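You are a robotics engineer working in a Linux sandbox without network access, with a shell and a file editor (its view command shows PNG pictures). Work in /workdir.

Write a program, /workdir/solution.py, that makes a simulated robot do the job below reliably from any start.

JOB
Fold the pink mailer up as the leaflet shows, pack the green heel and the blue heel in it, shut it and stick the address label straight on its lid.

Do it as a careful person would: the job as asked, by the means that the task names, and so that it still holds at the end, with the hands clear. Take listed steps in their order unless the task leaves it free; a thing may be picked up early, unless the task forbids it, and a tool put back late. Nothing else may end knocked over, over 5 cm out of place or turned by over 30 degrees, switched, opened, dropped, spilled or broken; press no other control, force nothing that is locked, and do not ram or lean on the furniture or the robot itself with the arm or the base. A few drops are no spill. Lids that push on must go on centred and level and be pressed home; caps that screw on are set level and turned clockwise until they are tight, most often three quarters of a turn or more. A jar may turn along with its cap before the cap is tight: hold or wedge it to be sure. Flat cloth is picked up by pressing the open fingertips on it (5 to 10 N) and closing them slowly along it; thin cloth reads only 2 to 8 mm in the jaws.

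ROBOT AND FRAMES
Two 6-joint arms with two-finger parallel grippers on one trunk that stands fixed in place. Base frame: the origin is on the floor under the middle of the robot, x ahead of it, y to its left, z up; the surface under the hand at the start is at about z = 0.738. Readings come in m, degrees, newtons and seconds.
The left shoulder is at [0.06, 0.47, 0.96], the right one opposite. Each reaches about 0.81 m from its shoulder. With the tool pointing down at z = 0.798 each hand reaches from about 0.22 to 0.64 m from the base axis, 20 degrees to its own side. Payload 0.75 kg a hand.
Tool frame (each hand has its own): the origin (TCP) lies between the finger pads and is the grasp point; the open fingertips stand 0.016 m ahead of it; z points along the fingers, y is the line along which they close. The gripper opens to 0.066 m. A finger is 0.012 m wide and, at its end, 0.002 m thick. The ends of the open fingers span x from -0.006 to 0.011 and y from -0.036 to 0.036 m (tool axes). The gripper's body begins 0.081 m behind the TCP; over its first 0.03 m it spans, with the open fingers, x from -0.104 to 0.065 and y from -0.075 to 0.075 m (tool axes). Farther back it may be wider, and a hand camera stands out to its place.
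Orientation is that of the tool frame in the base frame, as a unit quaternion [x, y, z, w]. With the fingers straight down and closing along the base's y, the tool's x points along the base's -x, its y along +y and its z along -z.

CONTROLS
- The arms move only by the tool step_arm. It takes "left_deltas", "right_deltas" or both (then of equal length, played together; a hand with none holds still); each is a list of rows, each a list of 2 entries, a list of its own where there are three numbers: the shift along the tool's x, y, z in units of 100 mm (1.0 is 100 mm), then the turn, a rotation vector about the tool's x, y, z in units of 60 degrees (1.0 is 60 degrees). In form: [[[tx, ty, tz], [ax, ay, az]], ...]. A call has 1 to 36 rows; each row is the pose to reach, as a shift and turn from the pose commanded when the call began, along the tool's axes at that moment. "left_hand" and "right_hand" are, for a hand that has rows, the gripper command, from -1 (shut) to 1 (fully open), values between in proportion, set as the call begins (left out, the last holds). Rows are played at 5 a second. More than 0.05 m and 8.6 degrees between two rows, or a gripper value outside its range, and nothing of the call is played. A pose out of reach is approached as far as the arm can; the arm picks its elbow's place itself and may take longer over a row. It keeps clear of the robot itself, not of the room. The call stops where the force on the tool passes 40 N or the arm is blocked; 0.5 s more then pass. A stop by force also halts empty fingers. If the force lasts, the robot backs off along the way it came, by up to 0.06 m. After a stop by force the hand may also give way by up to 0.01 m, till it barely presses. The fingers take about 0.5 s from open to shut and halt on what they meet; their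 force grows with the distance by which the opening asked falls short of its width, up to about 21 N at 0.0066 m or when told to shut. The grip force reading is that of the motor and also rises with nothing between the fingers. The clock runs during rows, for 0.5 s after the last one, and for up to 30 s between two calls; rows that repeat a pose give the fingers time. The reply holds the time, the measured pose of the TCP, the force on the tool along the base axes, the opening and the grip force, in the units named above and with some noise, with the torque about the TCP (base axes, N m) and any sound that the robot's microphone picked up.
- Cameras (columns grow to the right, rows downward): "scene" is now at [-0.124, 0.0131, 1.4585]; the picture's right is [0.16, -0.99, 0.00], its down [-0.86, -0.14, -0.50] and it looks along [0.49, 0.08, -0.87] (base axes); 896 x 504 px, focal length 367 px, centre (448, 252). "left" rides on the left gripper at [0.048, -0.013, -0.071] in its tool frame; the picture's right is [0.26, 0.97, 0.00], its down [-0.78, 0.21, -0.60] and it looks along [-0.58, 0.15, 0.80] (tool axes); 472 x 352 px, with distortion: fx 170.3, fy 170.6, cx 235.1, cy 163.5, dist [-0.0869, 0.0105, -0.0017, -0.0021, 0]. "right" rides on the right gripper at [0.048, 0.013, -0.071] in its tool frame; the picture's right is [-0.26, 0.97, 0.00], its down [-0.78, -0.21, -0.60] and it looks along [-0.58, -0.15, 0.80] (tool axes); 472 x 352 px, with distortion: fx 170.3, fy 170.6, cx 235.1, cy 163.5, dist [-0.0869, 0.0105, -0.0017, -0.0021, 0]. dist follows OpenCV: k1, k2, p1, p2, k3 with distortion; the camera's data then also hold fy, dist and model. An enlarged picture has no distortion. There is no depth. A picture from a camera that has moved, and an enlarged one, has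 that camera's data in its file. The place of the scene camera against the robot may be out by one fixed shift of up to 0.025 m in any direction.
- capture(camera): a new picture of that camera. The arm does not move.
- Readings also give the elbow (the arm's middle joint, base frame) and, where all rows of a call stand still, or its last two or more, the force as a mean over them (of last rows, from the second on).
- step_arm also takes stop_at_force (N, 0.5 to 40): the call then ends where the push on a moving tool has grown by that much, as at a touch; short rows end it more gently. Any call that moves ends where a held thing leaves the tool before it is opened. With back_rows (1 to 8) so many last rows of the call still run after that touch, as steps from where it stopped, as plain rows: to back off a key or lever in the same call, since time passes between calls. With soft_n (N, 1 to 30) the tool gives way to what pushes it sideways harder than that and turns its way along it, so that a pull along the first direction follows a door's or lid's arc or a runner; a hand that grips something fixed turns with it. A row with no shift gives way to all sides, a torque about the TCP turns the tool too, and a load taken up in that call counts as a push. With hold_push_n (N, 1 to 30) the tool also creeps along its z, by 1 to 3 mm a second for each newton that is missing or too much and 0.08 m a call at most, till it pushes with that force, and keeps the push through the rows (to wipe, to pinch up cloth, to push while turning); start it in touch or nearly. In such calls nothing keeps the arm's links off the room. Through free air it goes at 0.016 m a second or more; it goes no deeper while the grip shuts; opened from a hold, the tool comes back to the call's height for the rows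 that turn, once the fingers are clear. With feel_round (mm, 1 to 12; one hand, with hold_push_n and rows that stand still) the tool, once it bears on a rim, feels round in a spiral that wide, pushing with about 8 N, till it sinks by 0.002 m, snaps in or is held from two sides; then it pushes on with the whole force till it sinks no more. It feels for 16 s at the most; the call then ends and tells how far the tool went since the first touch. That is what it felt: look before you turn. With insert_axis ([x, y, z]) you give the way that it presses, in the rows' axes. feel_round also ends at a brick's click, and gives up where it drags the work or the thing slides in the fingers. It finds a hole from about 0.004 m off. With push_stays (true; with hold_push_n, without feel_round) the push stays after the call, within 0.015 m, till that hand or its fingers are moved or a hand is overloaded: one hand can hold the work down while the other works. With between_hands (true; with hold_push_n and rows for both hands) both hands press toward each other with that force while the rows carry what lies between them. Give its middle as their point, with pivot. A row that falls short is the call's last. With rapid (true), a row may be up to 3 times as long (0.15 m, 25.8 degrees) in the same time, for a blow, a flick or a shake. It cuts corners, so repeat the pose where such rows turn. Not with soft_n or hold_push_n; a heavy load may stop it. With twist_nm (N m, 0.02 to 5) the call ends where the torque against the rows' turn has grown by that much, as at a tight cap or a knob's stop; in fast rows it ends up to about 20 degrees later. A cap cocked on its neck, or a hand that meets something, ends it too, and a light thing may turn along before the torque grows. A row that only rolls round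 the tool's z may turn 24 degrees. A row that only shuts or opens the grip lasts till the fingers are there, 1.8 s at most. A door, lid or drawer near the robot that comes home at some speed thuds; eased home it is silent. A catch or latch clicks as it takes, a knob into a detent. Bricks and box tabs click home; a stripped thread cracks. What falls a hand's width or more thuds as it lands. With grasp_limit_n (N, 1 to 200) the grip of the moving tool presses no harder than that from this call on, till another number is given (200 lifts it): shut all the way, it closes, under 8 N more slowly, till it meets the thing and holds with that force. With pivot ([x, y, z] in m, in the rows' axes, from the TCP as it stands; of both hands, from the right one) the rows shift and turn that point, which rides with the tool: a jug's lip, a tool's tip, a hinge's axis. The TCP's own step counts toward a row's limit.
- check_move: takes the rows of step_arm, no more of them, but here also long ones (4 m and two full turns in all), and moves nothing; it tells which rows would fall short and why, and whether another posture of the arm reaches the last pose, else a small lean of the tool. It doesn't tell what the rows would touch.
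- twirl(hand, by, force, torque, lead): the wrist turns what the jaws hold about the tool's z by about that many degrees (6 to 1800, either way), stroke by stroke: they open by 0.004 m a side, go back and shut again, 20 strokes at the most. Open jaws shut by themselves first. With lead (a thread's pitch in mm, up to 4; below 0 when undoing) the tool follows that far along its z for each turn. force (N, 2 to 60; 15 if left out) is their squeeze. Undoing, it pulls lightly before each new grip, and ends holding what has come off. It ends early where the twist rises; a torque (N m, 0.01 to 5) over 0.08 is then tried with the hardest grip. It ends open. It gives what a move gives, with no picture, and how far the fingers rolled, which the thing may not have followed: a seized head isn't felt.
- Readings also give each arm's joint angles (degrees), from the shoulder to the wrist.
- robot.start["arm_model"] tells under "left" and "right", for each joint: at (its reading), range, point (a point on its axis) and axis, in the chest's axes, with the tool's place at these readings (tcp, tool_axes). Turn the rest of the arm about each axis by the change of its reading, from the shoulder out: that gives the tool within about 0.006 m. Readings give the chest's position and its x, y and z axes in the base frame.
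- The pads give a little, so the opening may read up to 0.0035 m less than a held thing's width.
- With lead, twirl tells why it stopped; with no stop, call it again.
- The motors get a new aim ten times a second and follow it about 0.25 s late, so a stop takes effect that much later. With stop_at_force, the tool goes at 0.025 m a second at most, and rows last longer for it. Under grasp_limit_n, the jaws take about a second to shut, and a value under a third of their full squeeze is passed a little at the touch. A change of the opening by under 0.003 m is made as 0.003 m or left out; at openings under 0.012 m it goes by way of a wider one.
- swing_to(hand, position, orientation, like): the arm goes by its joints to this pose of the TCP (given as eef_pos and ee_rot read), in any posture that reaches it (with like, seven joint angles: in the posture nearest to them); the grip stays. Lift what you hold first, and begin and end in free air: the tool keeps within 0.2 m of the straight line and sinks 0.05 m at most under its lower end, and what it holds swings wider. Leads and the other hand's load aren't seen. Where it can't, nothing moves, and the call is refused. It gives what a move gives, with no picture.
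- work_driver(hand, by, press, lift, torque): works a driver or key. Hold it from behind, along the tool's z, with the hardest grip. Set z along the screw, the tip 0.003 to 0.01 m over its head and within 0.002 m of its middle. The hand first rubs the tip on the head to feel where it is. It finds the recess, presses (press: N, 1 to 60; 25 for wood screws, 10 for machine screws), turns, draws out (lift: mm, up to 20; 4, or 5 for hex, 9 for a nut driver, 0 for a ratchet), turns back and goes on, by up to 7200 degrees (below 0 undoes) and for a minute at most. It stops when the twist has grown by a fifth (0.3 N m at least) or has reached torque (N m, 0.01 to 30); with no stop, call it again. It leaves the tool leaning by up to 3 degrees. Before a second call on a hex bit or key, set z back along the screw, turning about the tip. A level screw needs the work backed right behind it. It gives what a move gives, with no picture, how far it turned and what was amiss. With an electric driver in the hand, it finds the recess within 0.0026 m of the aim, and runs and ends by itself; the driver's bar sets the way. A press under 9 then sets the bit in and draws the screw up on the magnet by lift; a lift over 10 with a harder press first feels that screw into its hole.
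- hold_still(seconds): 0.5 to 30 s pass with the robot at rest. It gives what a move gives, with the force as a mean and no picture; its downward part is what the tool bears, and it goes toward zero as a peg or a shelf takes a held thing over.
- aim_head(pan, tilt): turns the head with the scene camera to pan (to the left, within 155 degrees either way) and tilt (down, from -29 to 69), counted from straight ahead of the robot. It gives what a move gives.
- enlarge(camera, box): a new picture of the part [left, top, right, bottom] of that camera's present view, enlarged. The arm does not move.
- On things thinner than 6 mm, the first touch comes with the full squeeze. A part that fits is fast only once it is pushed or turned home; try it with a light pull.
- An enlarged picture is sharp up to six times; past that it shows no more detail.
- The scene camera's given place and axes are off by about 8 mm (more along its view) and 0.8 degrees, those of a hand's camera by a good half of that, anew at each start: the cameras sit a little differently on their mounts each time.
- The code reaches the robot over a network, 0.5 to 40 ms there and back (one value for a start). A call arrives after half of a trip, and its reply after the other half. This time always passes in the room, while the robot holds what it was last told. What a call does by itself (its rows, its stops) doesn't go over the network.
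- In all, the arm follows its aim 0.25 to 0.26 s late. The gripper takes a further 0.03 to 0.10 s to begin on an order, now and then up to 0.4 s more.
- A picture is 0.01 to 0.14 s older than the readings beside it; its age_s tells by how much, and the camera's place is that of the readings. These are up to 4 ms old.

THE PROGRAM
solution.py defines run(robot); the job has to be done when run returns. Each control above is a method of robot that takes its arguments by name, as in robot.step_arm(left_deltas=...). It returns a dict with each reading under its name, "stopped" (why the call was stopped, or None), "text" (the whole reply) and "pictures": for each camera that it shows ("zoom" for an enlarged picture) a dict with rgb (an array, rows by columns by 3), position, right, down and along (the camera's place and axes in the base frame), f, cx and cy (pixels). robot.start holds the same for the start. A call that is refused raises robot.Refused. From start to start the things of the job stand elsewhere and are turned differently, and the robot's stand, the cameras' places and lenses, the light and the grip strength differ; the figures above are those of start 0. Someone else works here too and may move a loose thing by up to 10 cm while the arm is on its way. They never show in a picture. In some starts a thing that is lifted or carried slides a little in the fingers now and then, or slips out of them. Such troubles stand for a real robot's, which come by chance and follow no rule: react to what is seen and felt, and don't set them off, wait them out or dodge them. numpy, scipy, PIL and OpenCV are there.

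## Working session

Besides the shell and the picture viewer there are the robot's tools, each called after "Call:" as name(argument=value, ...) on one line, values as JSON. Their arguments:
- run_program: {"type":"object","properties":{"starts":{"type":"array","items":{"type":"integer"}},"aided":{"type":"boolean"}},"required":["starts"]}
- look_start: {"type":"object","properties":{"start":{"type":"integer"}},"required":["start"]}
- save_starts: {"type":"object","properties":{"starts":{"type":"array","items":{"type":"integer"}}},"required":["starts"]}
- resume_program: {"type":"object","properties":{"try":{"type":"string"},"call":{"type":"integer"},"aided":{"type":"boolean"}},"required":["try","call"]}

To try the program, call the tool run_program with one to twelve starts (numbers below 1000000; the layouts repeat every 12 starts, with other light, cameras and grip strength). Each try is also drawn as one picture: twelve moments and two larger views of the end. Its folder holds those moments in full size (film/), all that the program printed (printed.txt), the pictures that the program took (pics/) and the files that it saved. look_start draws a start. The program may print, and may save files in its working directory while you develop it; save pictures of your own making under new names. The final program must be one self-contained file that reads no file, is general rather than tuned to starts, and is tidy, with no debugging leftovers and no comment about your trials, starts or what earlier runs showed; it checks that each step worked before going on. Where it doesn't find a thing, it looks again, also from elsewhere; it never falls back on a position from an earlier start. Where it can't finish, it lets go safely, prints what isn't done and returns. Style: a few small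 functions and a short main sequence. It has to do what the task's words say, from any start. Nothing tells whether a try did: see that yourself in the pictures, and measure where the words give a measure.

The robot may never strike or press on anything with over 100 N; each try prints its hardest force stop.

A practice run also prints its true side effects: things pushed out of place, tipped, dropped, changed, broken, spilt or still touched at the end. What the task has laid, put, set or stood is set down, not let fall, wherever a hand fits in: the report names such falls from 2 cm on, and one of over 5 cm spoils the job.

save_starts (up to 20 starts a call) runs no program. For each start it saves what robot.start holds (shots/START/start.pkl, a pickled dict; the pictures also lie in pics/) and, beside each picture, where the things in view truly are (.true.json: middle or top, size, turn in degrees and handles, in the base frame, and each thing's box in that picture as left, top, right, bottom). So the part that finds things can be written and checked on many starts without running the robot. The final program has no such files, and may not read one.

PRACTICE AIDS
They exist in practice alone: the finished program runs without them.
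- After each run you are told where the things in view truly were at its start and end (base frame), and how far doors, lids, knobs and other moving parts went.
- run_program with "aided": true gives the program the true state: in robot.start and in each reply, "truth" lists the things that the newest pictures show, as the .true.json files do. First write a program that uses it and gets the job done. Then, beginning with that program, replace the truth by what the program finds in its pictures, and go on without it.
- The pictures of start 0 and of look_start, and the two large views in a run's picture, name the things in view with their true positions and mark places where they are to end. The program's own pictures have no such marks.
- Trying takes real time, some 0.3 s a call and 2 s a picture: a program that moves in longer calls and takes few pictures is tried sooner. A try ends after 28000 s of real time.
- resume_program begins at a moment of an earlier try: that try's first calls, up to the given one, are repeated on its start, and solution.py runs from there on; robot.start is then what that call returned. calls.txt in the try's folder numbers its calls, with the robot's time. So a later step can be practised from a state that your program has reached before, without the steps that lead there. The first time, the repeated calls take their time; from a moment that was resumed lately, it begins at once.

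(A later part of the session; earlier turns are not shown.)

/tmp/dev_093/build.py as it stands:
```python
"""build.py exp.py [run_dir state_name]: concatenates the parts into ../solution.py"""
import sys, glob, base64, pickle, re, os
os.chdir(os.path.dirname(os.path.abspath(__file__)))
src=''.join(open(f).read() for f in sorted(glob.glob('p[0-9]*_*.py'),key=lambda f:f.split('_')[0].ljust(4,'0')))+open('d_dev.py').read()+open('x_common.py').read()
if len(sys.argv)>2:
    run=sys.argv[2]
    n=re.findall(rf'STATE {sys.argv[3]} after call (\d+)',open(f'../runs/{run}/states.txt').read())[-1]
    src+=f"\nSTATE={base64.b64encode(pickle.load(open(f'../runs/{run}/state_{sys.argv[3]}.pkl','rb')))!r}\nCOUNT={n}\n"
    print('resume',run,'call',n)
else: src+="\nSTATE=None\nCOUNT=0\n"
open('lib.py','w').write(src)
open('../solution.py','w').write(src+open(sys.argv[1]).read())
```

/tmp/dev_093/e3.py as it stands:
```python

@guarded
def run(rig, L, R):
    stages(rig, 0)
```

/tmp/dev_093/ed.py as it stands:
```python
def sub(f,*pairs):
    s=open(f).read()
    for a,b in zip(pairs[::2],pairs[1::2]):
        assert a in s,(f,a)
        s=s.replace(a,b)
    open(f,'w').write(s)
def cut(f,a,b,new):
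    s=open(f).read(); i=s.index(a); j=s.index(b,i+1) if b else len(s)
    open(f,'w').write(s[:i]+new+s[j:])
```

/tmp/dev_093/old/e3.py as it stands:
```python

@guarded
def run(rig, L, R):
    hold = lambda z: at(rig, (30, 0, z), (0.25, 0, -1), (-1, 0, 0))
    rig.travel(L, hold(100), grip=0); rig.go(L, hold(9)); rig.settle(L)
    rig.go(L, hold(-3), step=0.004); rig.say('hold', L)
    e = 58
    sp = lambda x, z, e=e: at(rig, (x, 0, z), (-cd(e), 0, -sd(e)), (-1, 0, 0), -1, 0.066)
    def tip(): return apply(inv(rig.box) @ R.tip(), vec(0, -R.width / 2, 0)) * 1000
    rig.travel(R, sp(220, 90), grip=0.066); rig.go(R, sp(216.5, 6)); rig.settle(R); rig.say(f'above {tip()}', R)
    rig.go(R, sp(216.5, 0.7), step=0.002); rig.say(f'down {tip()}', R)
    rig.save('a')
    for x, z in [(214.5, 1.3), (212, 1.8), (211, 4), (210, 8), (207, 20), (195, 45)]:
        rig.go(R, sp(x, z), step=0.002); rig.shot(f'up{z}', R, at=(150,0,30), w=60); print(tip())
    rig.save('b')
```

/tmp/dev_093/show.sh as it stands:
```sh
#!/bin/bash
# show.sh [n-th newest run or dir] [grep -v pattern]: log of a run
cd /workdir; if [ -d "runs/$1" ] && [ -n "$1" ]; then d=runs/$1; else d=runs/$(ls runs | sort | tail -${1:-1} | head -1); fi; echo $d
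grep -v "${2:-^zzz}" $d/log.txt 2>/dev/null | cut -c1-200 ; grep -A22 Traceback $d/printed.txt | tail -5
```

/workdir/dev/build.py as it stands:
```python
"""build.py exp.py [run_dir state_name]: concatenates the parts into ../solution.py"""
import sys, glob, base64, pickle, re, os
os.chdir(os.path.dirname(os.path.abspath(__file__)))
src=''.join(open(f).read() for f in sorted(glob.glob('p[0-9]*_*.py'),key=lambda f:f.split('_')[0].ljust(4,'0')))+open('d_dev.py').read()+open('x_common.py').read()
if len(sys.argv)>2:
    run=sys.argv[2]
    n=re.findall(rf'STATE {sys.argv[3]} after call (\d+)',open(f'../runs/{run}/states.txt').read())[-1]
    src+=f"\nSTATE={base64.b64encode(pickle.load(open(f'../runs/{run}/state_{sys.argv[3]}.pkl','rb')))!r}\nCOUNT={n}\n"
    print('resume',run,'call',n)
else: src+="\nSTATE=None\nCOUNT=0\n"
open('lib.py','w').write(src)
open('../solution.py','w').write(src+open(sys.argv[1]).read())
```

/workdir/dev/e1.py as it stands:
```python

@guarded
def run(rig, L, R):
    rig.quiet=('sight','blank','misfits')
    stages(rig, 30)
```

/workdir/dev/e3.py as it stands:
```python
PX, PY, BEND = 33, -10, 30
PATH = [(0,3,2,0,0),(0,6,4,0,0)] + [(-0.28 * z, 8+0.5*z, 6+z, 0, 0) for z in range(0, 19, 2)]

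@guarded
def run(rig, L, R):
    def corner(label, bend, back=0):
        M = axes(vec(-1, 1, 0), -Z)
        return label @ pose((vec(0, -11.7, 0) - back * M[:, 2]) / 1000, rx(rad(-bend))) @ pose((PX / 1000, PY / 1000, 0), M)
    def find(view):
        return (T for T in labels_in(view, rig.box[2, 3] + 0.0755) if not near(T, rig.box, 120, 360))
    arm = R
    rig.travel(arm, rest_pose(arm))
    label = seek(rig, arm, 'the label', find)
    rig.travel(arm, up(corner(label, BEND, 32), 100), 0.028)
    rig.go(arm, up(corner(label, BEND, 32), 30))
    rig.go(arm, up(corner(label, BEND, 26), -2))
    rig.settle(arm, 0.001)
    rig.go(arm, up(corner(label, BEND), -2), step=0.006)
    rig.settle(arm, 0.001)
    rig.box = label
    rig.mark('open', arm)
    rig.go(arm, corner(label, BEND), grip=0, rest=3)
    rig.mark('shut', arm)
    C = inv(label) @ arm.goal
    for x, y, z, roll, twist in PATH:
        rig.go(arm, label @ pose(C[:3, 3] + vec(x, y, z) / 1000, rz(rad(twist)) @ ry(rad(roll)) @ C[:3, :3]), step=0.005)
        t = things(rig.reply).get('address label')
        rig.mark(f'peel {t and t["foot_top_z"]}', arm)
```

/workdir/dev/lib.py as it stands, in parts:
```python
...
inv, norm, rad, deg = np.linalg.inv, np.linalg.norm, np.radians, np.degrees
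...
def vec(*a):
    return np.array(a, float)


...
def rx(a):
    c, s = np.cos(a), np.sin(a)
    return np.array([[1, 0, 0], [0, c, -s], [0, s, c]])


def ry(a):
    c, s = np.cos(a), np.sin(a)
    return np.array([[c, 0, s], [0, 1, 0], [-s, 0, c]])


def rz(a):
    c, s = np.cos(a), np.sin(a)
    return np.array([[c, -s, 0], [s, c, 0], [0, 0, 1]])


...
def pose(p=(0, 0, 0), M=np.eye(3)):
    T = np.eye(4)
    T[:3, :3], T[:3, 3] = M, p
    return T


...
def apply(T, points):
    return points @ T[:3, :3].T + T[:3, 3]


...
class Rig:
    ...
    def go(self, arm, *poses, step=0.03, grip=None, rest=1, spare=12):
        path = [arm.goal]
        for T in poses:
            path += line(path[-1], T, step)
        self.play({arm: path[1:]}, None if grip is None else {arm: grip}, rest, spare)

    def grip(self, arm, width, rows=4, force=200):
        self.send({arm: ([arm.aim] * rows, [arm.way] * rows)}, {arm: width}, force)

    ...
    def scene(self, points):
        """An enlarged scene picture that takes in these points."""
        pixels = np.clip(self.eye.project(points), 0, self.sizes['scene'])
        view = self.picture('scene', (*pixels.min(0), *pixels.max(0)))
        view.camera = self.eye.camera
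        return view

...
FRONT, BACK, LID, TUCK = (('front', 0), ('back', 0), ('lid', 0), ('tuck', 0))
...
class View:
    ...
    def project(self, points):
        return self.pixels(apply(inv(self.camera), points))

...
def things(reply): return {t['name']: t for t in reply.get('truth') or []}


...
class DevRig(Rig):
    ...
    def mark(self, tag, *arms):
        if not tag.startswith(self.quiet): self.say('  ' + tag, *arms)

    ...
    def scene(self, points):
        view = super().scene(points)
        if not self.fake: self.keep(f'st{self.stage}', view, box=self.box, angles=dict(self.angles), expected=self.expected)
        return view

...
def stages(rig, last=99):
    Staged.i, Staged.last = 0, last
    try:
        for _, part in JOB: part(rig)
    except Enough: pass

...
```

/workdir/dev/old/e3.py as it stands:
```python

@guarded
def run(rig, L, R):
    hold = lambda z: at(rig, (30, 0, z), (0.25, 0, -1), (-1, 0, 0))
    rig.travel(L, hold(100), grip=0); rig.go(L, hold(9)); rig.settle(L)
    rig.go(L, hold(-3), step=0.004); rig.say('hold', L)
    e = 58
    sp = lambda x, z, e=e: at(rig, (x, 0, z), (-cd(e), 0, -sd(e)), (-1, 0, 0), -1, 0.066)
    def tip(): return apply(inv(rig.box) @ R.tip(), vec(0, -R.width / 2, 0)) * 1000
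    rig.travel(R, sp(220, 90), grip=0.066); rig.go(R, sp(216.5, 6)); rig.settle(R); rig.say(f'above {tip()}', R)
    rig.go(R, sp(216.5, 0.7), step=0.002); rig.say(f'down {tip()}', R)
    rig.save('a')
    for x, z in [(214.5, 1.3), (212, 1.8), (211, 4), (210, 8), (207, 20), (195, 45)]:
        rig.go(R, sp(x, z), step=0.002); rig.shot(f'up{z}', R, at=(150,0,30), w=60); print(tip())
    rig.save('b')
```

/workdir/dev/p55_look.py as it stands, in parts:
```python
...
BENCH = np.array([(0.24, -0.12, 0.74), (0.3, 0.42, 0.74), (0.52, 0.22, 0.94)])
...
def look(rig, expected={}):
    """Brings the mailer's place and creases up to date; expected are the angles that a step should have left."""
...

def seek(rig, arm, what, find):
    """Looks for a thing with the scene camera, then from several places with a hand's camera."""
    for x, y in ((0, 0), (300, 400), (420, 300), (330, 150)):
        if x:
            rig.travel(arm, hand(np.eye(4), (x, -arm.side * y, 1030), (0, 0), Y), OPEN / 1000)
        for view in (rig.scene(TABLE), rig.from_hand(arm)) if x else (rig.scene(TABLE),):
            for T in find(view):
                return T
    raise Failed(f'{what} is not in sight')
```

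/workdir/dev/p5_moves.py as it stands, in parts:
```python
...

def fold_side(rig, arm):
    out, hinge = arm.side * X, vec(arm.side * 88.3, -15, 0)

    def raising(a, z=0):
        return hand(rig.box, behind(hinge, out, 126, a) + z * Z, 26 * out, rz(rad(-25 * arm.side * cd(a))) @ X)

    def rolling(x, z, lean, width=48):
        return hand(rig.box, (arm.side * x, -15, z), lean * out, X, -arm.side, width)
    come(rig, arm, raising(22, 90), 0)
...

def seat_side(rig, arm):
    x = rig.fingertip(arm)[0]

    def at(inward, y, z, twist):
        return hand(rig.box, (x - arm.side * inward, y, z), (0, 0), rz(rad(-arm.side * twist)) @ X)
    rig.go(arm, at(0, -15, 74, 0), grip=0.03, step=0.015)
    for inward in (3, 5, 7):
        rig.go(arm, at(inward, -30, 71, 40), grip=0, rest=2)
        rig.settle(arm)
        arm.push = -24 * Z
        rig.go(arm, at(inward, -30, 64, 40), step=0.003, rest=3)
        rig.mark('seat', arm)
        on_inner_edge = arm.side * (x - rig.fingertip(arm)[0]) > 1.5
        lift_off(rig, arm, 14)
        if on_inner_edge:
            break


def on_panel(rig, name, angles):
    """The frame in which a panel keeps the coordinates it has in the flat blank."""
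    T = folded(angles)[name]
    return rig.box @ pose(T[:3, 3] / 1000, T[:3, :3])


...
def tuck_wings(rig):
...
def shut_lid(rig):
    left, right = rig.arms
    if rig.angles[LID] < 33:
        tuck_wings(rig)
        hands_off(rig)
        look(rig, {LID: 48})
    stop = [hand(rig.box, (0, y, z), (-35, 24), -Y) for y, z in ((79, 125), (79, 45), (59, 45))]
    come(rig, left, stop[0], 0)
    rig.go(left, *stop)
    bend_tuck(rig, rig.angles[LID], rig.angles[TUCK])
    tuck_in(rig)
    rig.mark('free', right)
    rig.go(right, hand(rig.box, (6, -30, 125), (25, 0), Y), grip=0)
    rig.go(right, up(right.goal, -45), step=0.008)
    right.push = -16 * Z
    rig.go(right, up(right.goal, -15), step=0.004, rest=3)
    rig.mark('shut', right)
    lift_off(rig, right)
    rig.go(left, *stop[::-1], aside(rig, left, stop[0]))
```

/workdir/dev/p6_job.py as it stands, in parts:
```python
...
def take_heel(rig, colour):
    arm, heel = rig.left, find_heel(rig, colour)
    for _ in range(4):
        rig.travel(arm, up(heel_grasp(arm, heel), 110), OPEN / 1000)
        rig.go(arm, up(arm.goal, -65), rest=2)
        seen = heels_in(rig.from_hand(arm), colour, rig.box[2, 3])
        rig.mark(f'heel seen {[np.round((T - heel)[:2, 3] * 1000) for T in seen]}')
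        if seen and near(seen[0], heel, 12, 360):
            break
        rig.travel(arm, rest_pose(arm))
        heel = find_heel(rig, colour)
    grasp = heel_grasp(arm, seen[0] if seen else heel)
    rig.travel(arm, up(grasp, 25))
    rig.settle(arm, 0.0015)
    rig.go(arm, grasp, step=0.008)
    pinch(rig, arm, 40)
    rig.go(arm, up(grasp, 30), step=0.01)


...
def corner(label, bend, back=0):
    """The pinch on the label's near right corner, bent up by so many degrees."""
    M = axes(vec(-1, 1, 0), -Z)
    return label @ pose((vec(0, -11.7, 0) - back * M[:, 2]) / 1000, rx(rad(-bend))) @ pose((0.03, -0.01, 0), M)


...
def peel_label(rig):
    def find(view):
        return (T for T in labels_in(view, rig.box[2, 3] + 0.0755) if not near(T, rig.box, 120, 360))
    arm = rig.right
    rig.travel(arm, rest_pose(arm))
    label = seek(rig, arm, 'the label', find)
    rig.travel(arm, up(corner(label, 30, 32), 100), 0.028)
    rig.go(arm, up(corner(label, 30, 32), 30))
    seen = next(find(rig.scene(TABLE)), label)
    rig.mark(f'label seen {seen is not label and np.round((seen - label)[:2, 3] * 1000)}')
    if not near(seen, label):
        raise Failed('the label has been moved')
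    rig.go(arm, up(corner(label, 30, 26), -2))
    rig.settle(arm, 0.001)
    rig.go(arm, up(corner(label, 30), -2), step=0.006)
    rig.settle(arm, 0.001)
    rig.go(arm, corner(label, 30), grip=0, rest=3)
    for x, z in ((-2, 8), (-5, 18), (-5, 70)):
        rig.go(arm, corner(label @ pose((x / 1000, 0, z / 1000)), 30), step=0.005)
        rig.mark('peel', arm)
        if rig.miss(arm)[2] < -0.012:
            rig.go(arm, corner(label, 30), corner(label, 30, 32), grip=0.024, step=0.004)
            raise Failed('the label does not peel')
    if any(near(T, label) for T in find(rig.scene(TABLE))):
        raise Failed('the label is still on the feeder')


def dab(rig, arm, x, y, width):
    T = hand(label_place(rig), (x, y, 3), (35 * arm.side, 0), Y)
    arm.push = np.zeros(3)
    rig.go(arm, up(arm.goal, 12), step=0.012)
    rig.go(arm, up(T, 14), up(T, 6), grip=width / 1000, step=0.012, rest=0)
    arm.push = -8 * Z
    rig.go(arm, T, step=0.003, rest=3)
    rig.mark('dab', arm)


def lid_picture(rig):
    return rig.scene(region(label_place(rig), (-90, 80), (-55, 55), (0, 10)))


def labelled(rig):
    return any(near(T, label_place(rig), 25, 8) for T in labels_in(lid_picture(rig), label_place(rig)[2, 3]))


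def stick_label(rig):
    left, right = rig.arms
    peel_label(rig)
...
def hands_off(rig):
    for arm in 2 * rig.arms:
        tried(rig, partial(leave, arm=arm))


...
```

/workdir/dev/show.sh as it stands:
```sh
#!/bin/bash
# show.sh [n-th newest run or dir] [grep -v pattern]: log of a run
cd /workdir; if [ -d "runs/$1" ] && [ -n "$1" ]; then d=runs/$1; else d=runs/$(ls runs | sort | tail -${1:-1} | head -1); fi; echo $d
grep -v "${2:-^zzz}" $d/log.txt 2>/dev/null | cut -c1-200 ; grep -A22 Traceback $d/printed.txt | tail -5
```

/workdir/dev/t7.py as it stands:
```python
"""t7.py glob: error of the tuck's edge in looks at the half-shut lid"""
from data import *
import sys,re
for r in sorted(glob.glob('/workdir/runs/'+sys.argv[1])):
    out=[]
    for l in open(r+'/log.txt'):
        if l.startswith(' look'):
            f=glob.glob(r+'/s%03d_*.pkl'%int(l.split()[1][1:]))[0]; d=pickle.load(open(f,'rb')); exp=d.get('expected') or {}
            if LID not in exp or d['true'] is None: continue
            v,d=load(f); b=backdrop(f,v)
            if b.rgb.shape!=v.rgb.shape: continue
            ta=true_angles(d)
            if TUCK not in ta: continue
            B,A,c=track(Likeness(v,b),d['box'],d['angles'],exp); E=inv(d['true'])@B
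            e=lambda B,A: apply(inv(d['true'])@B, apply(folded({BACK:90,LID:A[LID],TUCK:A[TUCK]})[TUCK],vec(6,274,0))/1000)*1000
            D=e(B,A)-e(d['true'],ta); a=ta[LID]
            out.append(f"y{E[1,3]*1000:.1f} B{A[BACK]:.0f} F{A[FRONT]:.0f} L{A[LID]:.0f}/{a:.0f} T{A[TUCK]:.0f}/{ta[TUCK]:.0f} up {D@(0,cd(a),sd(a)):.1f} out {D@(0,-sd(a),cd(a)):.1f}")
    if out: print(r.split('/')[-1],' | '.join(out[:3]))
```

Call:
resume_program(try="095_start41", call=595, aided=true)

```text
start 41: the program ran to its end; ended at 1112 s after 19 calls; force stops 0; side effects: sp label is still touched; picture: runs/097_start41/film.png
truly, at the start (base frame, m): pink mailer middle [0.318, 0.194, 0.74], turned -78.0 degrees; green heel middle [0.323, 0.47, 0.748], turned -149.0 degrees; pink mailer inside top [0.322, 0.195, 0.741], turned -78.0 degrees; blue heel middle [0.469, 0.424, 0.748], turned -29.0 degrees; address label middle [0.445, -0.222, 0.814], turned -82.0 degrees; pink mailer right inner wall middle [0.356, 0.012, 0.74], turned to 0.0 degrees (shut 90.0, open 0.0); pink mailer right wall top middle [0.349, 0.044, 0.74], turned to 0.0 degrees (shut 90.0, open 0.0); pink mailer right front ear middle [0.259, 0.07, 0.74], turned to -0.0 degrees (shut 90.0, open 0.0); pink mailer right outer wall middle [0.343, 0.077, 0.74], turned to -0.0 degrees (shut 90.0, open 0.0); pink mailer left inner wall middle [0.28, 0.376, 0.74], turned to 0.0 degrees (shut 90.0, open 0.0); pink mailer right back ear middle [0.422, 0.104, 0.74], turned to 0.0 degrees (shut 90.0, open 0.0); pink mailer left wall top middle [0.287, 0.343, 0.74], turned to 0.0 degrees (shut 90.0, open 0.0); pink mailer front wall middle [0.236, 0.177, 0.74], turned to 0.0 degrees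 (shut 90.0, open 0.0); pink mailer left back ear middle [0.377, 0.317, 0.74], turned to 0.0 degrees (shut 90.0, open 0.0); pink mailer left outer wall middle [0.294, 0.31, 0.74], turned to -0.0 degrees (shut 90.0, open 0.0); pink mailer left lid wing middle [0.462, 0.325, 0.74], turned to 0.0 degrees (shut 90.0, open 0.0)
truly, at the end (base frame, m): pink mailer inside top [0.415, 0.083, 0.741], turned -96.0 degrees; address label middle [0.453, -0.219, 0.828], turned -82.0 degrees; label feeder middle [0.497, -0.213, 0.781], turned -82.0 degrees; small bare heel middle [0.474, -0.35, 0.746], turned -120.0 degrees; large bare heel middle [0.369, -0.351, 0.749], turned -75.0 degrees; pink mailer left wall top middle [0.421, 0.168, 0.801], turned to 91.7 degrees (shut 90.0, open 0.0); pink mailer left outer wall middle [0.421, 0.172, 0.771], turned to 89.6 degrees (shut 90.0, open 0.0); pink mailer left lid wing middle [0.421, 0.16, 0.776], turned to 89.0 degrees (shut 90.0, open 0.0); pink mailer left inner wall middle [0.42, 0.165, 0.771], turned to 87.6 degrees (shut 90.0, open 0.0); long divider middle [0.38, -0.426, 0.755], turned 0.0 degrees; medium bare heel middle [0.264, -0.351, 0.748], turned 70.0 degrees; long divider middle [0.38, -0.456, 0.755], turned 0.0 degrees; pink mailer lid middle [0.412, 0.084, 0.798], turned to 91.5 degrees (shut 90.0, open 0.0); divider rack middle [0.38, -0.471, 0.746], turned -90.0 degrees; short divider middle [0.38, -0.486, 0.755], turned 0.0 degrees; pink mailer front wall middle [0.357, 0.09, 0.77], turned to 89.3 degrees (shut 90.0, open 0.0)
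truly, parts that move: pink mailer right inner wall turns from 90 (shut) to 0 (open) degrees: 0 at the start, 0 to 92.8 on the way, 92.8 at the end; pink mailer right wall top turns from 90 (shut) to 0 (open) degrees: 0 at the start, 0 to 86.5 on the way, 86.5 at the end; pink mailer right front ear turns from 90 (shut) to 0 (open) degrees: -0 at the start, -0 to 89.5 on the way, 89.5 at the end; pink mailer right outer wall turns from 90 (shut) to 0 (open) degrees: -0 at the start, -0 to 89.6 on the way, 89.6 at the end; pink mailer left inner wall turns from 90 (shut) to 0 (open) degrees: 0 at the start, 0 to 87.6 on the way, 87.6 at the end; pink mailer right back ear turns from 90 (shut) to 0 (open) degrees: 0 at the start, 0 to 0 on the way, 0 at the end; pink mailer left wall top turns from 90 (shut) to 0 (open) degrees: 0 at the start, 0 to 91.7 on the way, 91.7 at the end; pink mailer front wall turns from 90 (shut) to 0 (open) degrees: 0 at the start, 0 to 89.3 on the way, 89.3 at the end
```

```bash
cd /workdir/dev; ./show.sh | sed 's/ w[0-9.]* g.*//'
```

```text
runs/097_start41
  open | r (33,-20,2) m(0,1,-1) F(1,-3,2)
  shut | r (33,-19,7) m(0,2,2) F(-2,7,-5)
  peel [0.813, 0.826] | r (33,-19,7) m(0,-1,0) F(7,-12,2)
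  peel [0.813, 0.826] | r (32,-18,7) m(-1,-4,-2) F(6,-15,1)
  peel [0.813, 0.826] | r (32,-18,7) m(-1,-6,-4) F(8,-17,1)
  peel [0.813, 0.827] | r (32,-18,7) m(0,-7,-6) F(10,-17,1)
  peel [0.813, 0.827] | r (32,-18,8) m(0,-8,-7) F(8,-16,-2)
  peel [0.813, 0.827] | r (32,-18,8) m(1,-8,-9) F(10,-20,-2)
  peel [0.813, 0.827] | r (32,-18,8) m(1,-10,-11) F(11,-21,-3)
  peel [0.814, 0.828] | r (32,-17,9) m(2,-10,-12) F(10,-20,-4)
  peel [0.816, 0.831] | r (32,-15,11) m(2,-9,-12) F(10,-17,-5)
  peel [0.817, 0.833] | r (31,-14,13) m(2,-9,-12) F(10,-17,-4)
  peel [0.818, 0.835] | r (31,-12,16) m(2,-8,-11) F(8,-15,-7)
  peel [0.819, 0.837] | r (31,-10,18) m(3,-7,-11) F(9,-16,-4)
```

```bash
cd /workdir/dev; python3 - <<'E'
s=open('e3.py').read()
s=s[:s.index("    for x, y, z, roll, twist in PATH")]+'''    H = pose((PX / 1000, -0.0117, 0))
    for x, y, z, bend, roll, twist in VARIANTS:
        rig.go(arm, label @ H @ pose(vec(x, y, z) / 1000, rz(rad(twist)) @ ry(rad(roll)) @ rx(rad(-bend))) @ inv(H) @ C, step=0.003, rest=3)
        t = things(rig.reply).get('address label')
        rig.mark(f'{(x, y, z, bend, roll, twist)} {t and t["foot_top_z"]} {t and t["centre"]}', arm)
        rig.go(arm, label @ C, step=0.003)
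'''
s=s.replace("\n\n@guarded","VARIANTS=[(0,0,8,0,0,0),(0,-6,8,0,0,0),(0,0,8,-25,0,0),(0,0,8,0,0,15),(0,0,8,0,0,-15),(0,0,8,0,20,0),(0,0,8,0,-20,0),(0,0,8,20,0,0),(0,0,8,40,0,0),(0,0,8,0,0,0)]\n\n@guarded")
open('e3.py','w').write(s)
E
python3 build.py e3.py ../runs/095_start41 20
```

```text
resume ../runs/095_start41 call 595
```

Call:
resume_program(try="095_start41", call=595, aided=true)

```text
start 41: the program ran to its end; ended at 1139 s after 31 calls; force stops 0; side effects: sp label is still touched; picture: runs/098_start41/film.png
truly, at the start (base frame, m): pink mailer middle [0.318, 0.194, 0.74], turned -78.0 degrees; green heel middle [0.323, 0.47, 0.748], turned -149.0 degrees; pink mailer inside top [0.322, 0.195, 0.741], turned -78.0 degrees; blue heel middle [0.469, 0.424, 0.748], turned -29.0 degrees; address label middle [0.445, -0.222, 0.814], turned -82.0 degrees; pink mailer right inner wall middle [0.356, 0.012, 0.74], turned to 0.0 degrees (shut 90.0, open 0.0); pink mailer right wall top middle [0.349, 0.044, 0.74], turned to 0.0 degrees (shut 90.0, open 0.0); pink mailer right front ear middle [0.259, 0.07, 0.74], turned to -0.0 degrees (shut 90.0, open 0.0); pink mailer right outer wall middle [0.343, 0.077, 0.74], turned to -0.0 degrees (shut 90.0, open 0.0); pink mailer left inner wall middle [0.28, 0.376, 0.74], turned to 0.0 degrees (shut 90.0, open 0.0); pink mailer right back ear middle [0.422, 0.104, 0.74], turned to 0.0 degrees (shut 90.0, open 0.0); pink mailer left wall top middle [0.287, 0.343, 0.74], turned to 0.0 degrees (shut 90.0, open 0.0); pink mailer front wall middle [0.236, 0.177, 0.74], turned to 0.0 degrees (shut 90.0, open 0.0); pink mailer left back ear middle [0.377, 0.317, 0.74], turned to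 0.0 degrees (shut 90.0, open 0.0); pink mailer left outer wall middle [0.294, 0.31, 0.74], turned to -0.0 degrees (shut 90.0, open 0.0); pink mailer left lid wing middle [0.462, 0.325, 0.74], turned to 0.0 degrees (shut 90.0, open 0.0)
truly, at the end (base frame, m): pink mailer inside top [0.415, 0.083, 0.741], turned -96.0 degrees; address label middle [0.448, -0.221, 0.82], turned -85.0 degrees; label feeder middle [0.487, -0.215, 0.776], turned -84.0 degrees; large bare heel middle [0.373, -0.349, 0.749], turned -75.0 degrees; small bare heel middle [0.474, -0.35, 0.746], turned -120.0 degrees; pink mailer left wall top middle [0.421, 0.168, 0.801], turned to 91.7 degrees (shut 90.0, open 0.0); pink mailer left outer wall middle [0.421, 0.172, 0.771], turned to 89.6 degrees (shut 90.0, open 0.0); pink mailer left lid wing middle [0.421, 0.16, 0.776], turned to 89.0 degrees (shut 90.0, open 0.0); long divider middle [0.38, -0.426, 0.755], turned 0.0 degrees; pink mailer left inner wall middle [0.42, 0.165, 0.771], turned to 87.6 degrees (shut 90.0, open 0.0); medium bare heel middle [0.264, -0.351, 0.748], turned 70.0 degrees; long divider middle [0.38, -0.456, 0.755], turned 0.0 degrees; divider rack middle [0.38, -0.471, 0.746], turned -90.0 degrees; pink mailer lid middle [0.412, 0.084, 0.798], turned to 91.5 degrees (shut 90.0, open 0.0); short divider middle [0.38, -0.486, 0.755], turned 0.0 degrees; pink mailer front wall middle [0.357, 0.09, 0.77], turned to 89.3 degrees (shut 90.0, open 0.0)
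truly, parts that move: pink mailer right inner wall turns from 90 (shut) to 0 (open) degrees: 0 at the start, 0 to 92.8 on the way, 92.8 at the end; pink mailer right wall top turns from 90 (shut) to 0 (open) degrees: 0 at the start, 0 to 86.5 on the way, 86.5 at the end; pink mailer right front ear turns from 90 (shut) to 0 (open) degrees: -0 at the start, -0 to 89.5 on the way, 89.5 at the end; pink mailer right outer wall turns from 90 (shut) to 0 (open) degrees: -0 at the start, -0 to 89.6 on the way, 89.6 at the end; pink mailer left inner wall turns from 90 (shut) to 0 (open) degrees: 0 at the start, 0 to 87.6 on the way, 87.6 at the end; pink mailer right back ear turns from 90 (shut) to 0 (open) degrees: 0 at the start, 0 to 0 on the way, 0 at the end; pink mailer left wall top turns from 90 (shut) to 0 (open) degrees: 0 at the start, 0 to 91.7 on the way, 91.7 at the end; pink mailer front wall turns from 90 (shut) to 0 (open) degrees: 0 at the start, 0 to 89.3 on the way, 89.3 at the end
```

```bash
cd /workdir/dev; ./show.sh | sed 's/ g[0-9].*//'
```

```text
runs/098_start41
  open | r (33,-20,2) m(0,1,-1) F(0,-3,1) w27.9
  shut | r (33,-18,7) m(0,2,2) F(0,4,0) w0.0
  (0, 0, 8, 0, 0, 0) [0.813, 0.827] [0.445, -0.222, 0.82] | r (33,-20,8) m(0,1,-5) F(-4,14,-10) w0.0
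  (0, -6, 8, 0, 0, 0) [0.813, 0.826] [0.44, -0.224, 0.82] | r (34,-25,8) m(1,1,-5) F(-1,12,-14) w0.0
  (0, 0, 8, -25, 0, 0) [0.813, 0.826] [0.444, -0.222, 0.82] | r (33,-21,12) m(0,1,3) F(1,-2,10) w0.0
  (0, 0, 8, 0, 0, 15) [0.813, 0.83] [0.443, -0.221, 0.822] | r (32,-22,11) m(-3,-2,-2) F(-3,-5,2) w0.0
  (0, 0, 8, 0, 0, -15) [0.813, 0.826] [0.446, -0.223, 0.82] | r (33,-21,8) m(2,-1,-5) F(0,7,-12) w0.6
  (0, 0, 8, 0, 20, 0) [0.813, 0.828] [0.446, -0.223, 0.821] | r (32,-21,10) m(-3,-1,-2) F(-2,1,0) w2.5
  (0, 0, 8, 0, -20, 0) [0.813, 0.835] [0.446, -0.221, 0.824] | r (29,-22,13) m(-2,-2,0) F(1,-7,-2) w0.0
  (0, 0, 8, 20, 0, 0) [0.813, 0.838] [0.449, -0.222, 0.826] | r (32,-17,16) m(-1,1,0) F(-2,0,-5) w0.0
  (0, 0, 8, 40, 0, 0) [0.813, 0.844] [0.45, -0.222, 0.829] | r (33,-13,20) m(0,2,2) F(0,-4,2) w0.0
  (0, 0, 8, 0, 0, 0) [0.813, 0.832] [0.448, -0.222, 0.822] | r (33,-19,13) m(0,1,0) F(2,4,-5) w0.0
```

```bash
cd /workdir/dev; sed -i 's/^VARIANTS=.*/VARIANTS=[(0,0,2,0,-6,0),(0,0,4,0,-12,0),(0,0,6,0,-18,0),(-1,0,8,0,-24,0),(-2,0,11,0,-30,0),(-3,0,14,0,-30,0),(-4,0,17,0,-30,0),(-5,0,21,0,-30,0),(-5,0,30,0,-20,0),(-5,0,45,0,-10,0),(-5,0,70,0,0,0)]/; /rig.go(arm, label @ C, step=0.003)/d' e3.py; python3 build.py e3.py ../runs/095_start41 20
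```

```text
resume ../runs/095_start41 call 595
```

Call:
resume_program(try="095_start41", call=595, aided=true)

```text
start 41: the program ran to its end; ended at 1124 s after 22 calls; force stops 0; side effects: sp label is still touched; picture: runs/099_start41/film.png
truly, at the start (base frame, m): pink mailer middle [0.318, 0.194, 0.74], turned -78.0 degrees; green heel middle [0.323, 0.47, 0.748], turned -149.0 degrees; pink mailer inside top [0.322, 0.195, 0.741], turned -78.0 degrees; blue heel middle [0.469, 0.424, 0.748], turned -29.0 degrees; address label middle [0.445, -0.222, 0.814], turned -82.0 degrees; pink mailer right inner wall middle [0.356, 0.012, 0.74], turned to 0.0 degrees (shut 90.0, open 0.0); pink mailer right wall top middle [0.349, 0.044, 0.74], turned to 0.0 degrees (shut 90.0, open 0.0); pink mailer right front ear middle [0.259, 0.07, 0.74], turned to -0.0 degrees (shut 90.0, open 0.0); pink mailer right outer wall middle [0.343, 0.077, 0.74], turned to -0.0 degrees (shut 90.0, open 0.0); pink mailer left inner wall middle [0.28, 0.376, 0.74], turned to 0.0 degrees (shut 90.0, open 0.0); pink mailer right back ear middle [0.422, 0.104, 0.74], turned to 0.0 degrees (shut 90.0, open 0.0); pink mailer left wall top middle [0.287, 0.343, 0.74], turned to 0.0 degrees (shut 90.0, open 0.0); pink mailer front wall middle [0.236, 0.177, 0.74], turned to 0.0 degrees (shut 90.0, open 0.0); pink mailer left back ear middle [0.377, 0.317, 0.74], turned to 0.0 degrees (shut 90.0, open 0.0); pink mailer left outer wall middle [0.294, 0.31, 0.74], turned to -0.0 degrees (shut 90.0, open 0.0); pink mailer left lid wing middle [0.462, 0.325, 0.74], turned to 0.0 degrees (shut 90.0, open 0.0)
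truly, at the end (base frame, m): pink mailer inside top [0.415, 0.083, 0.741], turned -96.0 degrees; address label middle [0.44, -0.218, 0.869], turned -78.0 degrees; label feeder middle [0.493, -0.215, 0.776], turned -82.0 degrees; pink mailer left wall top middle [0.421, 0.168, 0.801], turned to 91.7 degrees (shut 90.0, open 0.0); pink mailer left outer wall middle [0.421, 0.172, 0.771], turned to 89.6 degrees (shut 90.0, open 0.0); large bare heel middle [0.369, -0.351, 0.749], turned -75.0 degrees; pink mailer left lid wing middle [0.421, 0.16, 0.776], turned to 89.0 degrees (shut 90.0, open 0.0); pink mailer left inner wall middle [0.42, 0.165, 0.771], turned to 87.6 degrees (shut 90.0, open 0.0); small bare heel middle [0.474, -0.35, 0.746], turned -120.0 degrees; long divider middle [0.38, -0.426, 0.755], turned 0.0 degrees; pink mailer lid middle [0.412, 0.084, 0.798], turned to 91.5 degrees (shut 90.0, open 0.0); medium bare heel middle [0.264, -0.351, 0.748], turned 70.0 degrees; long divider middle [0.38, -0.456, 0.755], turned 0.0 degrees; pink mailer front wall middle [0.357, 0.09, 0.77], turned to 89.3 degrees (shut 90.0, open 0.0); pink mailer tuck flap middle [0.36, 0.089, 0.769], turned to 88.1 degrees (shut 90.0, open 0.0); pink mailer back wall middle [0.465, 0.078, 0.77], turned to 91.0 degrees (shut 90.0, open 0.0)
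truly, parts that move: pink mailer right inner wall turns from 90 (shut) to 0 (open) degrees: 0 at the start, 0 to 92.8 on the way, 92.8 at the end; pink mailer right wall top turns from 90 (shut) to 0 (open) degrees: 0 at the start, 0 to 86.5 on the way, 86.5 at the end; pink mailer right front ear turns from 90 (shut) to 0 (open) degrees: -0 at the start, -0 to 89.5 on the way, 89.5 at the end; pink mailer right outer wall turns from 90 (shut) to 0 (open) degrees: -0 at the start, -0 to 89.6 on the way, 89.6 at the end; pink mailer left inner wall turns from 90 (shut) to 0 (open) degrees: 0 at the start, 0 to 87.6 on the way, 87.6 at the end; pink mailer right back ear turns from 90 (shut) to 0 (open) degrees: 0 at the start, 0 to 0 on the way, 0 at the end; pink mailer left wall top turns from 90 (shut) to 0 (open) degrees: 0 at the start, 0 to 91.7 on the way, 91.7 at the end; pink mailer front wall turns from 90 (shut) to 0 (open) degrees: 0 at the start, 0 to 89.3 on the way, 89.3 at the end
```

```bash
cd /workdir/dev; ./show.sh | sed 's/ g[0-9].*//'
```

```text
runs/099_start41
  open | r (33,-20,4) m(0,0,1) F(0,1,-1) w27.9
  shut | r (32,-21,8) m(-1,0,3) F(1,1,0) w0.0
  (0, 0, 2, 0, -6, 0) [0.813, 0.828] [0.446, -0.221, 0.821] | r (32,-20,10) m(-1,0,3) F(2,1,-1) w0.0
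  (0, 0, 4, 0, -12, 0) [0.813, 0.831] [0.446, -0.22, 0.822] | r (31,-20,11) m(-1,0,2) F(2,2,-3) w0.0
  (0, 0, 6, 0, -18, 0) [0.813, 0.834] [0.446, -0.219, 0.824] | r (30,-20,13) m(-2,0,2) F(4,-4,0) w0.0
  (-1, 0, 8, 0, -24, 0) [0.813, 0.836] [0.445, -0.219, 0.825] | r (28,-20,14) m(-1,0,1) F(2,-4,-2) w0.0
  (-2, 0, 11, 0, -30, 0) [0.813, 0.838] [0.445, -0.218, 0.826] | r (27,-20,15) m(-1,0,0) F(1,0,-5) w0.0
  (-3, 0, 14, 0, -30, 0) [0.813, 0.842] [0.446, -0.218, 0.827] | r (27,-19,18) m(-1,1,0) F(2,0,-4) w0.0
  (-4, 0, 17, 0, -30, 0) [0.813, 0.844] [0.446, -0.217, 0.829] | r (26,-20,21) m(0,1,0) F(1,-2,-5) w0.0
  (-5, 0, 21, 0, -30, 0) [0.813, 0.849] [0.446, -0.217, 0.831] | r (25,-20,25) m(-1,1,0) F(1,0,-4) w0.0
  (-5, 0, 30, 0, -20, 0) [0.813, 0.856] [0.445, -0.219, 0.835] | r (26,-22,34) m(0,-2,0) F(-1,-1,3) w0.0
  (-5, 0, 45, 0, -10, 0) [0.813, 0.869] [0.441, -0.219, 0.841] | r (25,-22,49) m(-2,-1,-1) F(-1,0,3) w0.0
  (-5, 0, 70, 0, 0, 0) [0.846, 0.893] [0.44, -0.218, 0.869] | r (27,-22,74) m(-1,-1,-1) F(-1,4,-3) w0.0
```

```bash
cd /workdir/dev; sed -i 's/    rig.go(arm, corner(label, BEND), grip=0, rest=3)/    arm.offset += label[:3,:3] @ vec(0,0.001,-0.0015)\n&/' e3.py; python3 build.py e3.py ../runs/095_start41 20
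```

```text
resume ../runs/095_start41 call 595
```

Call:
resume_program(try="095_start41", call=595, aided=true)

```text
start 41: the program ran to its end; ended at 1120 s after 18 calls; force stops 0; side effects: sp label is still touched; picture: runs/100_start41/film.png
truly, at the start (base frame, m): pink mailer middle [0.318, 0.194, 0.74], turned -78.0 degrees; green heel middle [0.323, 0.47, 0.748], turned -149.0 degrees; pink mailer inside top [0.322, 0.195, 0.741], turned -78.0 degrees; blue heel middle [0.469, 0.424, 0.748], turned -29.0 degrees; address label middle [0.445, -0.222, 0.814], turned -82.0 degrees; pink mailer right inner wall middle [0.356, 0.012, 0.74], turned to 0.0 degrees (shut 90.0, open 0.0); pink mailer right wall top middle [0.349, 0.044, 0.74], turned to 0.0 degrees (shut 90.0, open 0.0); pink mailer right front ear middle [0.259, 0.07, 0.74], turned to -0.0 degrees (shut 90.0, open 0.0); pink mailer right outer wall middle [0.343, 0.077, 0.74], turned to -0.0 degrees (shut 90.0, open 0.0); pink mailer left inner wall middle [0.28, 0.376, 0.74], turned to 0.0 degrees (shut 90.0, open 0.0); pink mailer right back ear middle [0.422, 0.104, 0.74], turned to 0.0 degrees (shut 90.0, open 0.0); pink mailer left wall top middle [0.287, 0.343, 0.74], turned to 0.0 degrees (shut 90.0, open 0.0); pink mailer front wall middle [0.236, 0.177, 0.74], turned to 0.0 degrees (shut 90.0, open 0.0); pink mailer left back ear middle [0.377, 0.317, 0.74], turned to 0.0 degrees (shut 90.0, open 0.0); pink mailer left outer wall middle [0.294, 0.31, 0.74], turned to -0.0 degrees (shut 90.0, open 0.0); pink mailer left lid wing middle [0.462, 0.325, 0.74], turned to 0.0 degrees (shut 90.0, open 0.0)
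truly, at the end (base frame, m): pink mailer inside top [0.415, 0.083, 0.741], turned -96.0 degrees; address label middle [0.438, -0.218, 0.868], turned -78.0 degrees; label feeder middle [0.493, -0.215, 0.776], turned -82.0 degrees; pink mailer left wall top middle [0.421, 0.168, 0.801], turned to 91.7 degrees (shut 90.0, open 0.0); large bare heel middle [0.369, -0.351, 0.749], turned -75.0 degrees; pink mailer left outer wall middle [0.421, 0.172, 0.771], turned to 89.6 degrees (shut 90.0, open 0.0); small bare heel middle [0.474, -0.35, 0.746], turned -120.0 degrees; pink mailer left lid wing middle [0.421, 0.16, 0.776], turned to 89.0 degrees (shut 90.0, open 0.0); pink mailer left inner wall middle [0.42, 0.165, 0.771], turned to 87.6 degrees (shut 90.0, open 0.0); long divider middle [0.38, -0.426, 0.755], turned 0.0 degrees; medium bare heel middle [0.264, -0.351, 0.748], turned 70.0 degrees; pink mailer lid middle [0.412, 0.084, 0.798], turned to 91.5 degrees (shut 90.0, open 0.0); long divider middle [0.38, -0.456, 0.755], turned 0.0 degrees; pink mailer front wall middle [0.357, 0.09, 0.77], turned to 89.3 degrees (shut 90.0, open 0.0); pink mailer tuck flap middle [0.36, 0.089, 0.769], turned to 88.1 degrees (shut 90.0, open 0.0); pink mailer back wall middle [0.465, 0.078, 0.77], turned to 91.0 degrees (shut 90.0, open 0.0)
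truly, parts that move: pink mailer right inner wall turns from 90 (shut) to 0 (open) degrees: 0 at the start, 0 to 92.8 on the way, 92.8 at the end; pink mailer right wall top turns from 90 (shut) to 0 (open) degrees: 0 at the start, 0 to 86.5 on the way, 86.5 at the end; pink mailer right front ear turns from 90 (shut) to 0 (open) degrees: -0 at the start, -0 to 89.5 on the way, 89.5 at the end; pink mailer right outer wall turns from 90 (shut) to 0 (open) degrees: -0 at the start, -0 to 89.6 on the way, 89.6 at the end; pink mailer left inner wall turns from 90 (shut) to 0 (open) degrees: 0 at the start, 0 to 87.6 on the way, 87.6 at the end; pink mailer right back ear turns from 90 (shut) to 0 (open) degrees: 0 at the start, 0 to 0 on the way, 0 at the end; pink mailer left wall top turns from 90 (shut) to 0 (open) degrees: 0 at the start, 0 to 91.7 on the way, 91.7 at the end; pink mailer front wall turns from 90 (shut) to 0 (open) degrees: 0 at the start, 0 to 89.3 on the way, 89.3 at the end
```

```bash
cd /workdir/dev; ./show.sh | sed 's/ g[0-9].*//'
```

```text
runs/100_start41
  open | r (33,-20,2) m(0,1,-1) F(1,-3,2) w27.9
  shut | r (33,-18,7) m(0,2,2) F(4,-8,4) w0.0
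  (0, 0, 2, 0, -6, 0) [0.813, 0.828] [0.445, -0.221, 0.821] | r (32,-18,8) m(0,2,1) F(3,0,0) w0.0
  (0, 0, 4, 0, -12, 0) [0.813, 0.831] [0.445, -0.22, 0.822] | r (31,-18,10) m(-1,2,1) F(3,1,1) w0.0
  (0, 0, 6, 0, -18, 0) [0.813, 0.834] [0.445, -0.219, 0.823] | r (31,-18,11) m(-1,2,1) F(5,-8,2) w0.0
  (-1, 0, 8, 0, -24, 0) [0.813, 0.836] [0.445, -0.219, 0.825] | r (30,-19,13) m(0,2,0) F(3,-5,1) w0.0
  (-2, 0, 11, 0, -30, 0) [0.813, 0.838] [0.445, -0.218, 0.826] | r (28,-19,14) m(0,2,-1) F(1,-3,-3) w0.0
  (-3, 0, 14, 0, -30, 0) [0.813, 0.838] [0.445, -0.218, 0.826] | r (28,-18,14) m(1,2,-4) F(3,-2,-5) w0.0
  (-4, 0, 17, 0, -30, 0) [0.813, 0.844] [0.445, -0.217, 0.828] | r (26,-19,20) m(0,2,-2) F(1,0,-4) w0.0
  (-5, 0, 21, 0, -30, 0) [0.813, 0.849] [0.447, -0.216, 0.831] | r (24,-18,24) m(-1,3,-1) F(1,1,-4) w0.0
  (-5, 0, 30, 0, -20, 0) [0.813, 0.854] [0.444, -0.219, 0.834] | r (27,-21,31) m(1,-1,-3) F(0,1,4) w0.0
  (-5, 0, 45, 0, -10, 0) [0.813, 0.869] [0.44, -0.22, 0.841] | r (27,-20,48) m(0,1,-2) F(0,1,2) w0.0
  (-5, 0, 70, 0, 0, 0) [0.844, 0.892] [0.438, -0.218, 0.868] | r (28,-21,72) m(0,-1,-3) F(-1,2,-3) w0.0
```

```bash
cd /workdir/dev
python3 - <<'E'
from ed import *
sub('p6_job.py', """    for x, z in ((-2, 8), (-5, 18), (-5, 70)):
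        rig.go(arm, corner(label @ pose((x / 1000, 0, z / 1000)), 30), step=0.005)""",
"""    for x, z, roll in ((31, 8, 24), (27, 21, 30), (27, 32, 30), (27, 70, 0)):
        rig.go(arm, corner(label @ pose((x / 1000, 0, z / 1000), ry(rad(-roll))) @ pose((-0.032, 0, 0)), 30), step=0.004)""",
"pose((0.03, -0.01, 0), M)", "pose((0.032, -0.01, 0), M)")
cut('p5_moves.py', "    for _ in range(4):\n        arm.push = -8 * Z", "def seat_side", """    arm.push = -8 * Z
    for z, next_z in zip(ROCKING_HEIGHTS, ROCKING_HEIGHTS[1:]):
        rig.go(arm, rolling(x, z, -11, 10), grip=0, rest=3)
        rig.mark('rocked', arm)
        if rig.clicks > clicks:
            break
        rig.grip(arm, 0, force=5)
        rig.go(arm, rolling(x, next_z, 5, 10), step=0.006)
        rig.mark('loose', arm)
        rig.grip(arm, 0)
    arm.push = np.zeros(3)
    rig.go(arm, rolling(x, z, 0, 10))


""")
sub('p5_moves.py', "def fold_side(", "ROCKING_HEIGHTS = (14, 12, 38, 32, 26, 20, 14, 12)\n\n\ndef fold_side(")
sub('p5_moves.py', """    if rig.angles[LID] < 33:
        tuck_wings(rig)
        hands_off(rig)
        look(rig, {LID: 48})
""", "    sight_lid(rig)\n")
sub('p55_look.py', "def seek(", '''def sight_lid(rig):
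    """Corrects the half-shut lid's angle by where its light ends against the dark inside of the box."""
    view, lids = rig.scene(BENCH), np.arange(30, 80, 0.5)
    edge = np.linspace((-0.04, 0.274, 0.0015), (0.04, 0.274, 0.0015), 40)
    edges = np.array([apply(on_panel(rig, TUCK, rig.angles | {BACK: 90, LID: lid}), edge) for lid in lids])
    light = map_coordinates(view.rgb[..., 0], view.project(edges).T[::-1], order=1).mean(0)
    rig.angles[LID] = lids[3 + (light[:-6] - light[6:]).argmax()]
    rig.mark(f'lid seen {rig.angles[LID]} {rig.angles[TUCK]:.0f}')


def seek(''')
sub('t7.py', "            e=lambda", """            rig=type('R',(),dict(box=B,angles=A,scene=lambda s,p:v,mark=lambda s,t:0))(); L0=A[LID]; sight_lid(rig)
            e=lambda""", "B{A[BACK]:.0f} F{A[FRONT]:.0f} L", "L{L0:.0f}>")
E
sed -n '/^def fold_side/,/^def seat_side/p' p5_moves.py | tail -22; python3 build.py e1.py >/dev/null; python3 t7.py '09[1-5]*'
```

```text
        rig.go(arm, *[rolling(*p) for p in way], step=0.006)
        rig.mark('roll', arm)
    arm.push = np.zeros(3)
    rig.go(arm, rolling(80, 15, -5, 10), grip=0, rest=4)
    rig.mark('squeezed', arm)
    x = arm.side * rig.fingertip(arm)[0] - 5
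    clicks = rig.clicks
    arm.push = -8 * Z
    for z, next_z in zip(ROCKING_HEIGHTS, ROCKING_HEIGHTS[1:]):
        rig.go(arm, rolling(x, z, -11, 10), grip=0, rest=3)
        rig.mark('rocked', arm)
        if rig.clicks > clicks:
            break
        rig.grip(arm, 0, force=5)
        rig.go(arm, rolling(x, next_z, 5, 10), step=0.006)
        rig.mark('loose', arm)
        rig.grip(arm, 0)
    arm.push = np.zeros(3)
    rig.go(arm, rolling(x, z, 0, 10))


def seat_side(rig, arm):
093_start10 y-3.1 L48>45/49 T12/3 up 1.3 out 1.8
093_start23 y-2.9 L52>50/51 T4/3 up -0.9 out 2.2
093_start28 y-4.1 L56>54/52 T-6/3 up 1.5 out 2.9
093_start3 y-3.9 L48>46/51 T20/7 up -2.4 out 1.3
093_start5 y-3.4 L48>46/51 T22/6 up -2.6 out 0.6
093_start6 y-4.7 L56>55/54 T2/6 up -2.4 out 3.9
093_start8 y-4.1 L48>46/52 T23/3 up -4.1 out 0.8
095_start37 y-4.3 L56>56/53 T-2/5 up -3.2 out 3.5
095_start38 y-4.6 L48>46/48 T8/5 up -1.0 out 3.2
095_start39 y-4.1 L64>47/51 T16/4 up -1.8 out 2.2 | y1.0 L24>52/22 T66/72 up -54.5 out -36.4 | y28.5 L40>38/26 T78/88 up 3.4 out -17.5
095_start40 y2.0 L49>54/54 T7/4 up -2.6 out -1.8
095_start41 y-2.6 L52>49/51 T9/5 up 0.9 out 1.9
095_start42 y-4.5 L48>46/51 T18/3 up -3.3 out 2.0
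095_start43 y-4.5 L48>46/51 T22/6 up -4.2 out 1.2
095_start44 y-3.6 L52>50/51 T4/6 up 1.6 out 2.9
095_start45 y-4.6 L48>46/50 T16/3 up -2.9 out 2.3
095_start46 y2.4 L46>52/52 T10/3 up -3.9 out -2.4
095_start47 y0.4 L45>46/53 T32/6 up -4.2 out -5.6
```

```bash
cd /workdir/dev; cat > e4.py <<'E'

@guarded
def run(rig, L, R):
    stages(rig, rig.stage)
E
python3 build.py e4.py 095_start36 13
```

```text
resume 095_start36 call 359
```

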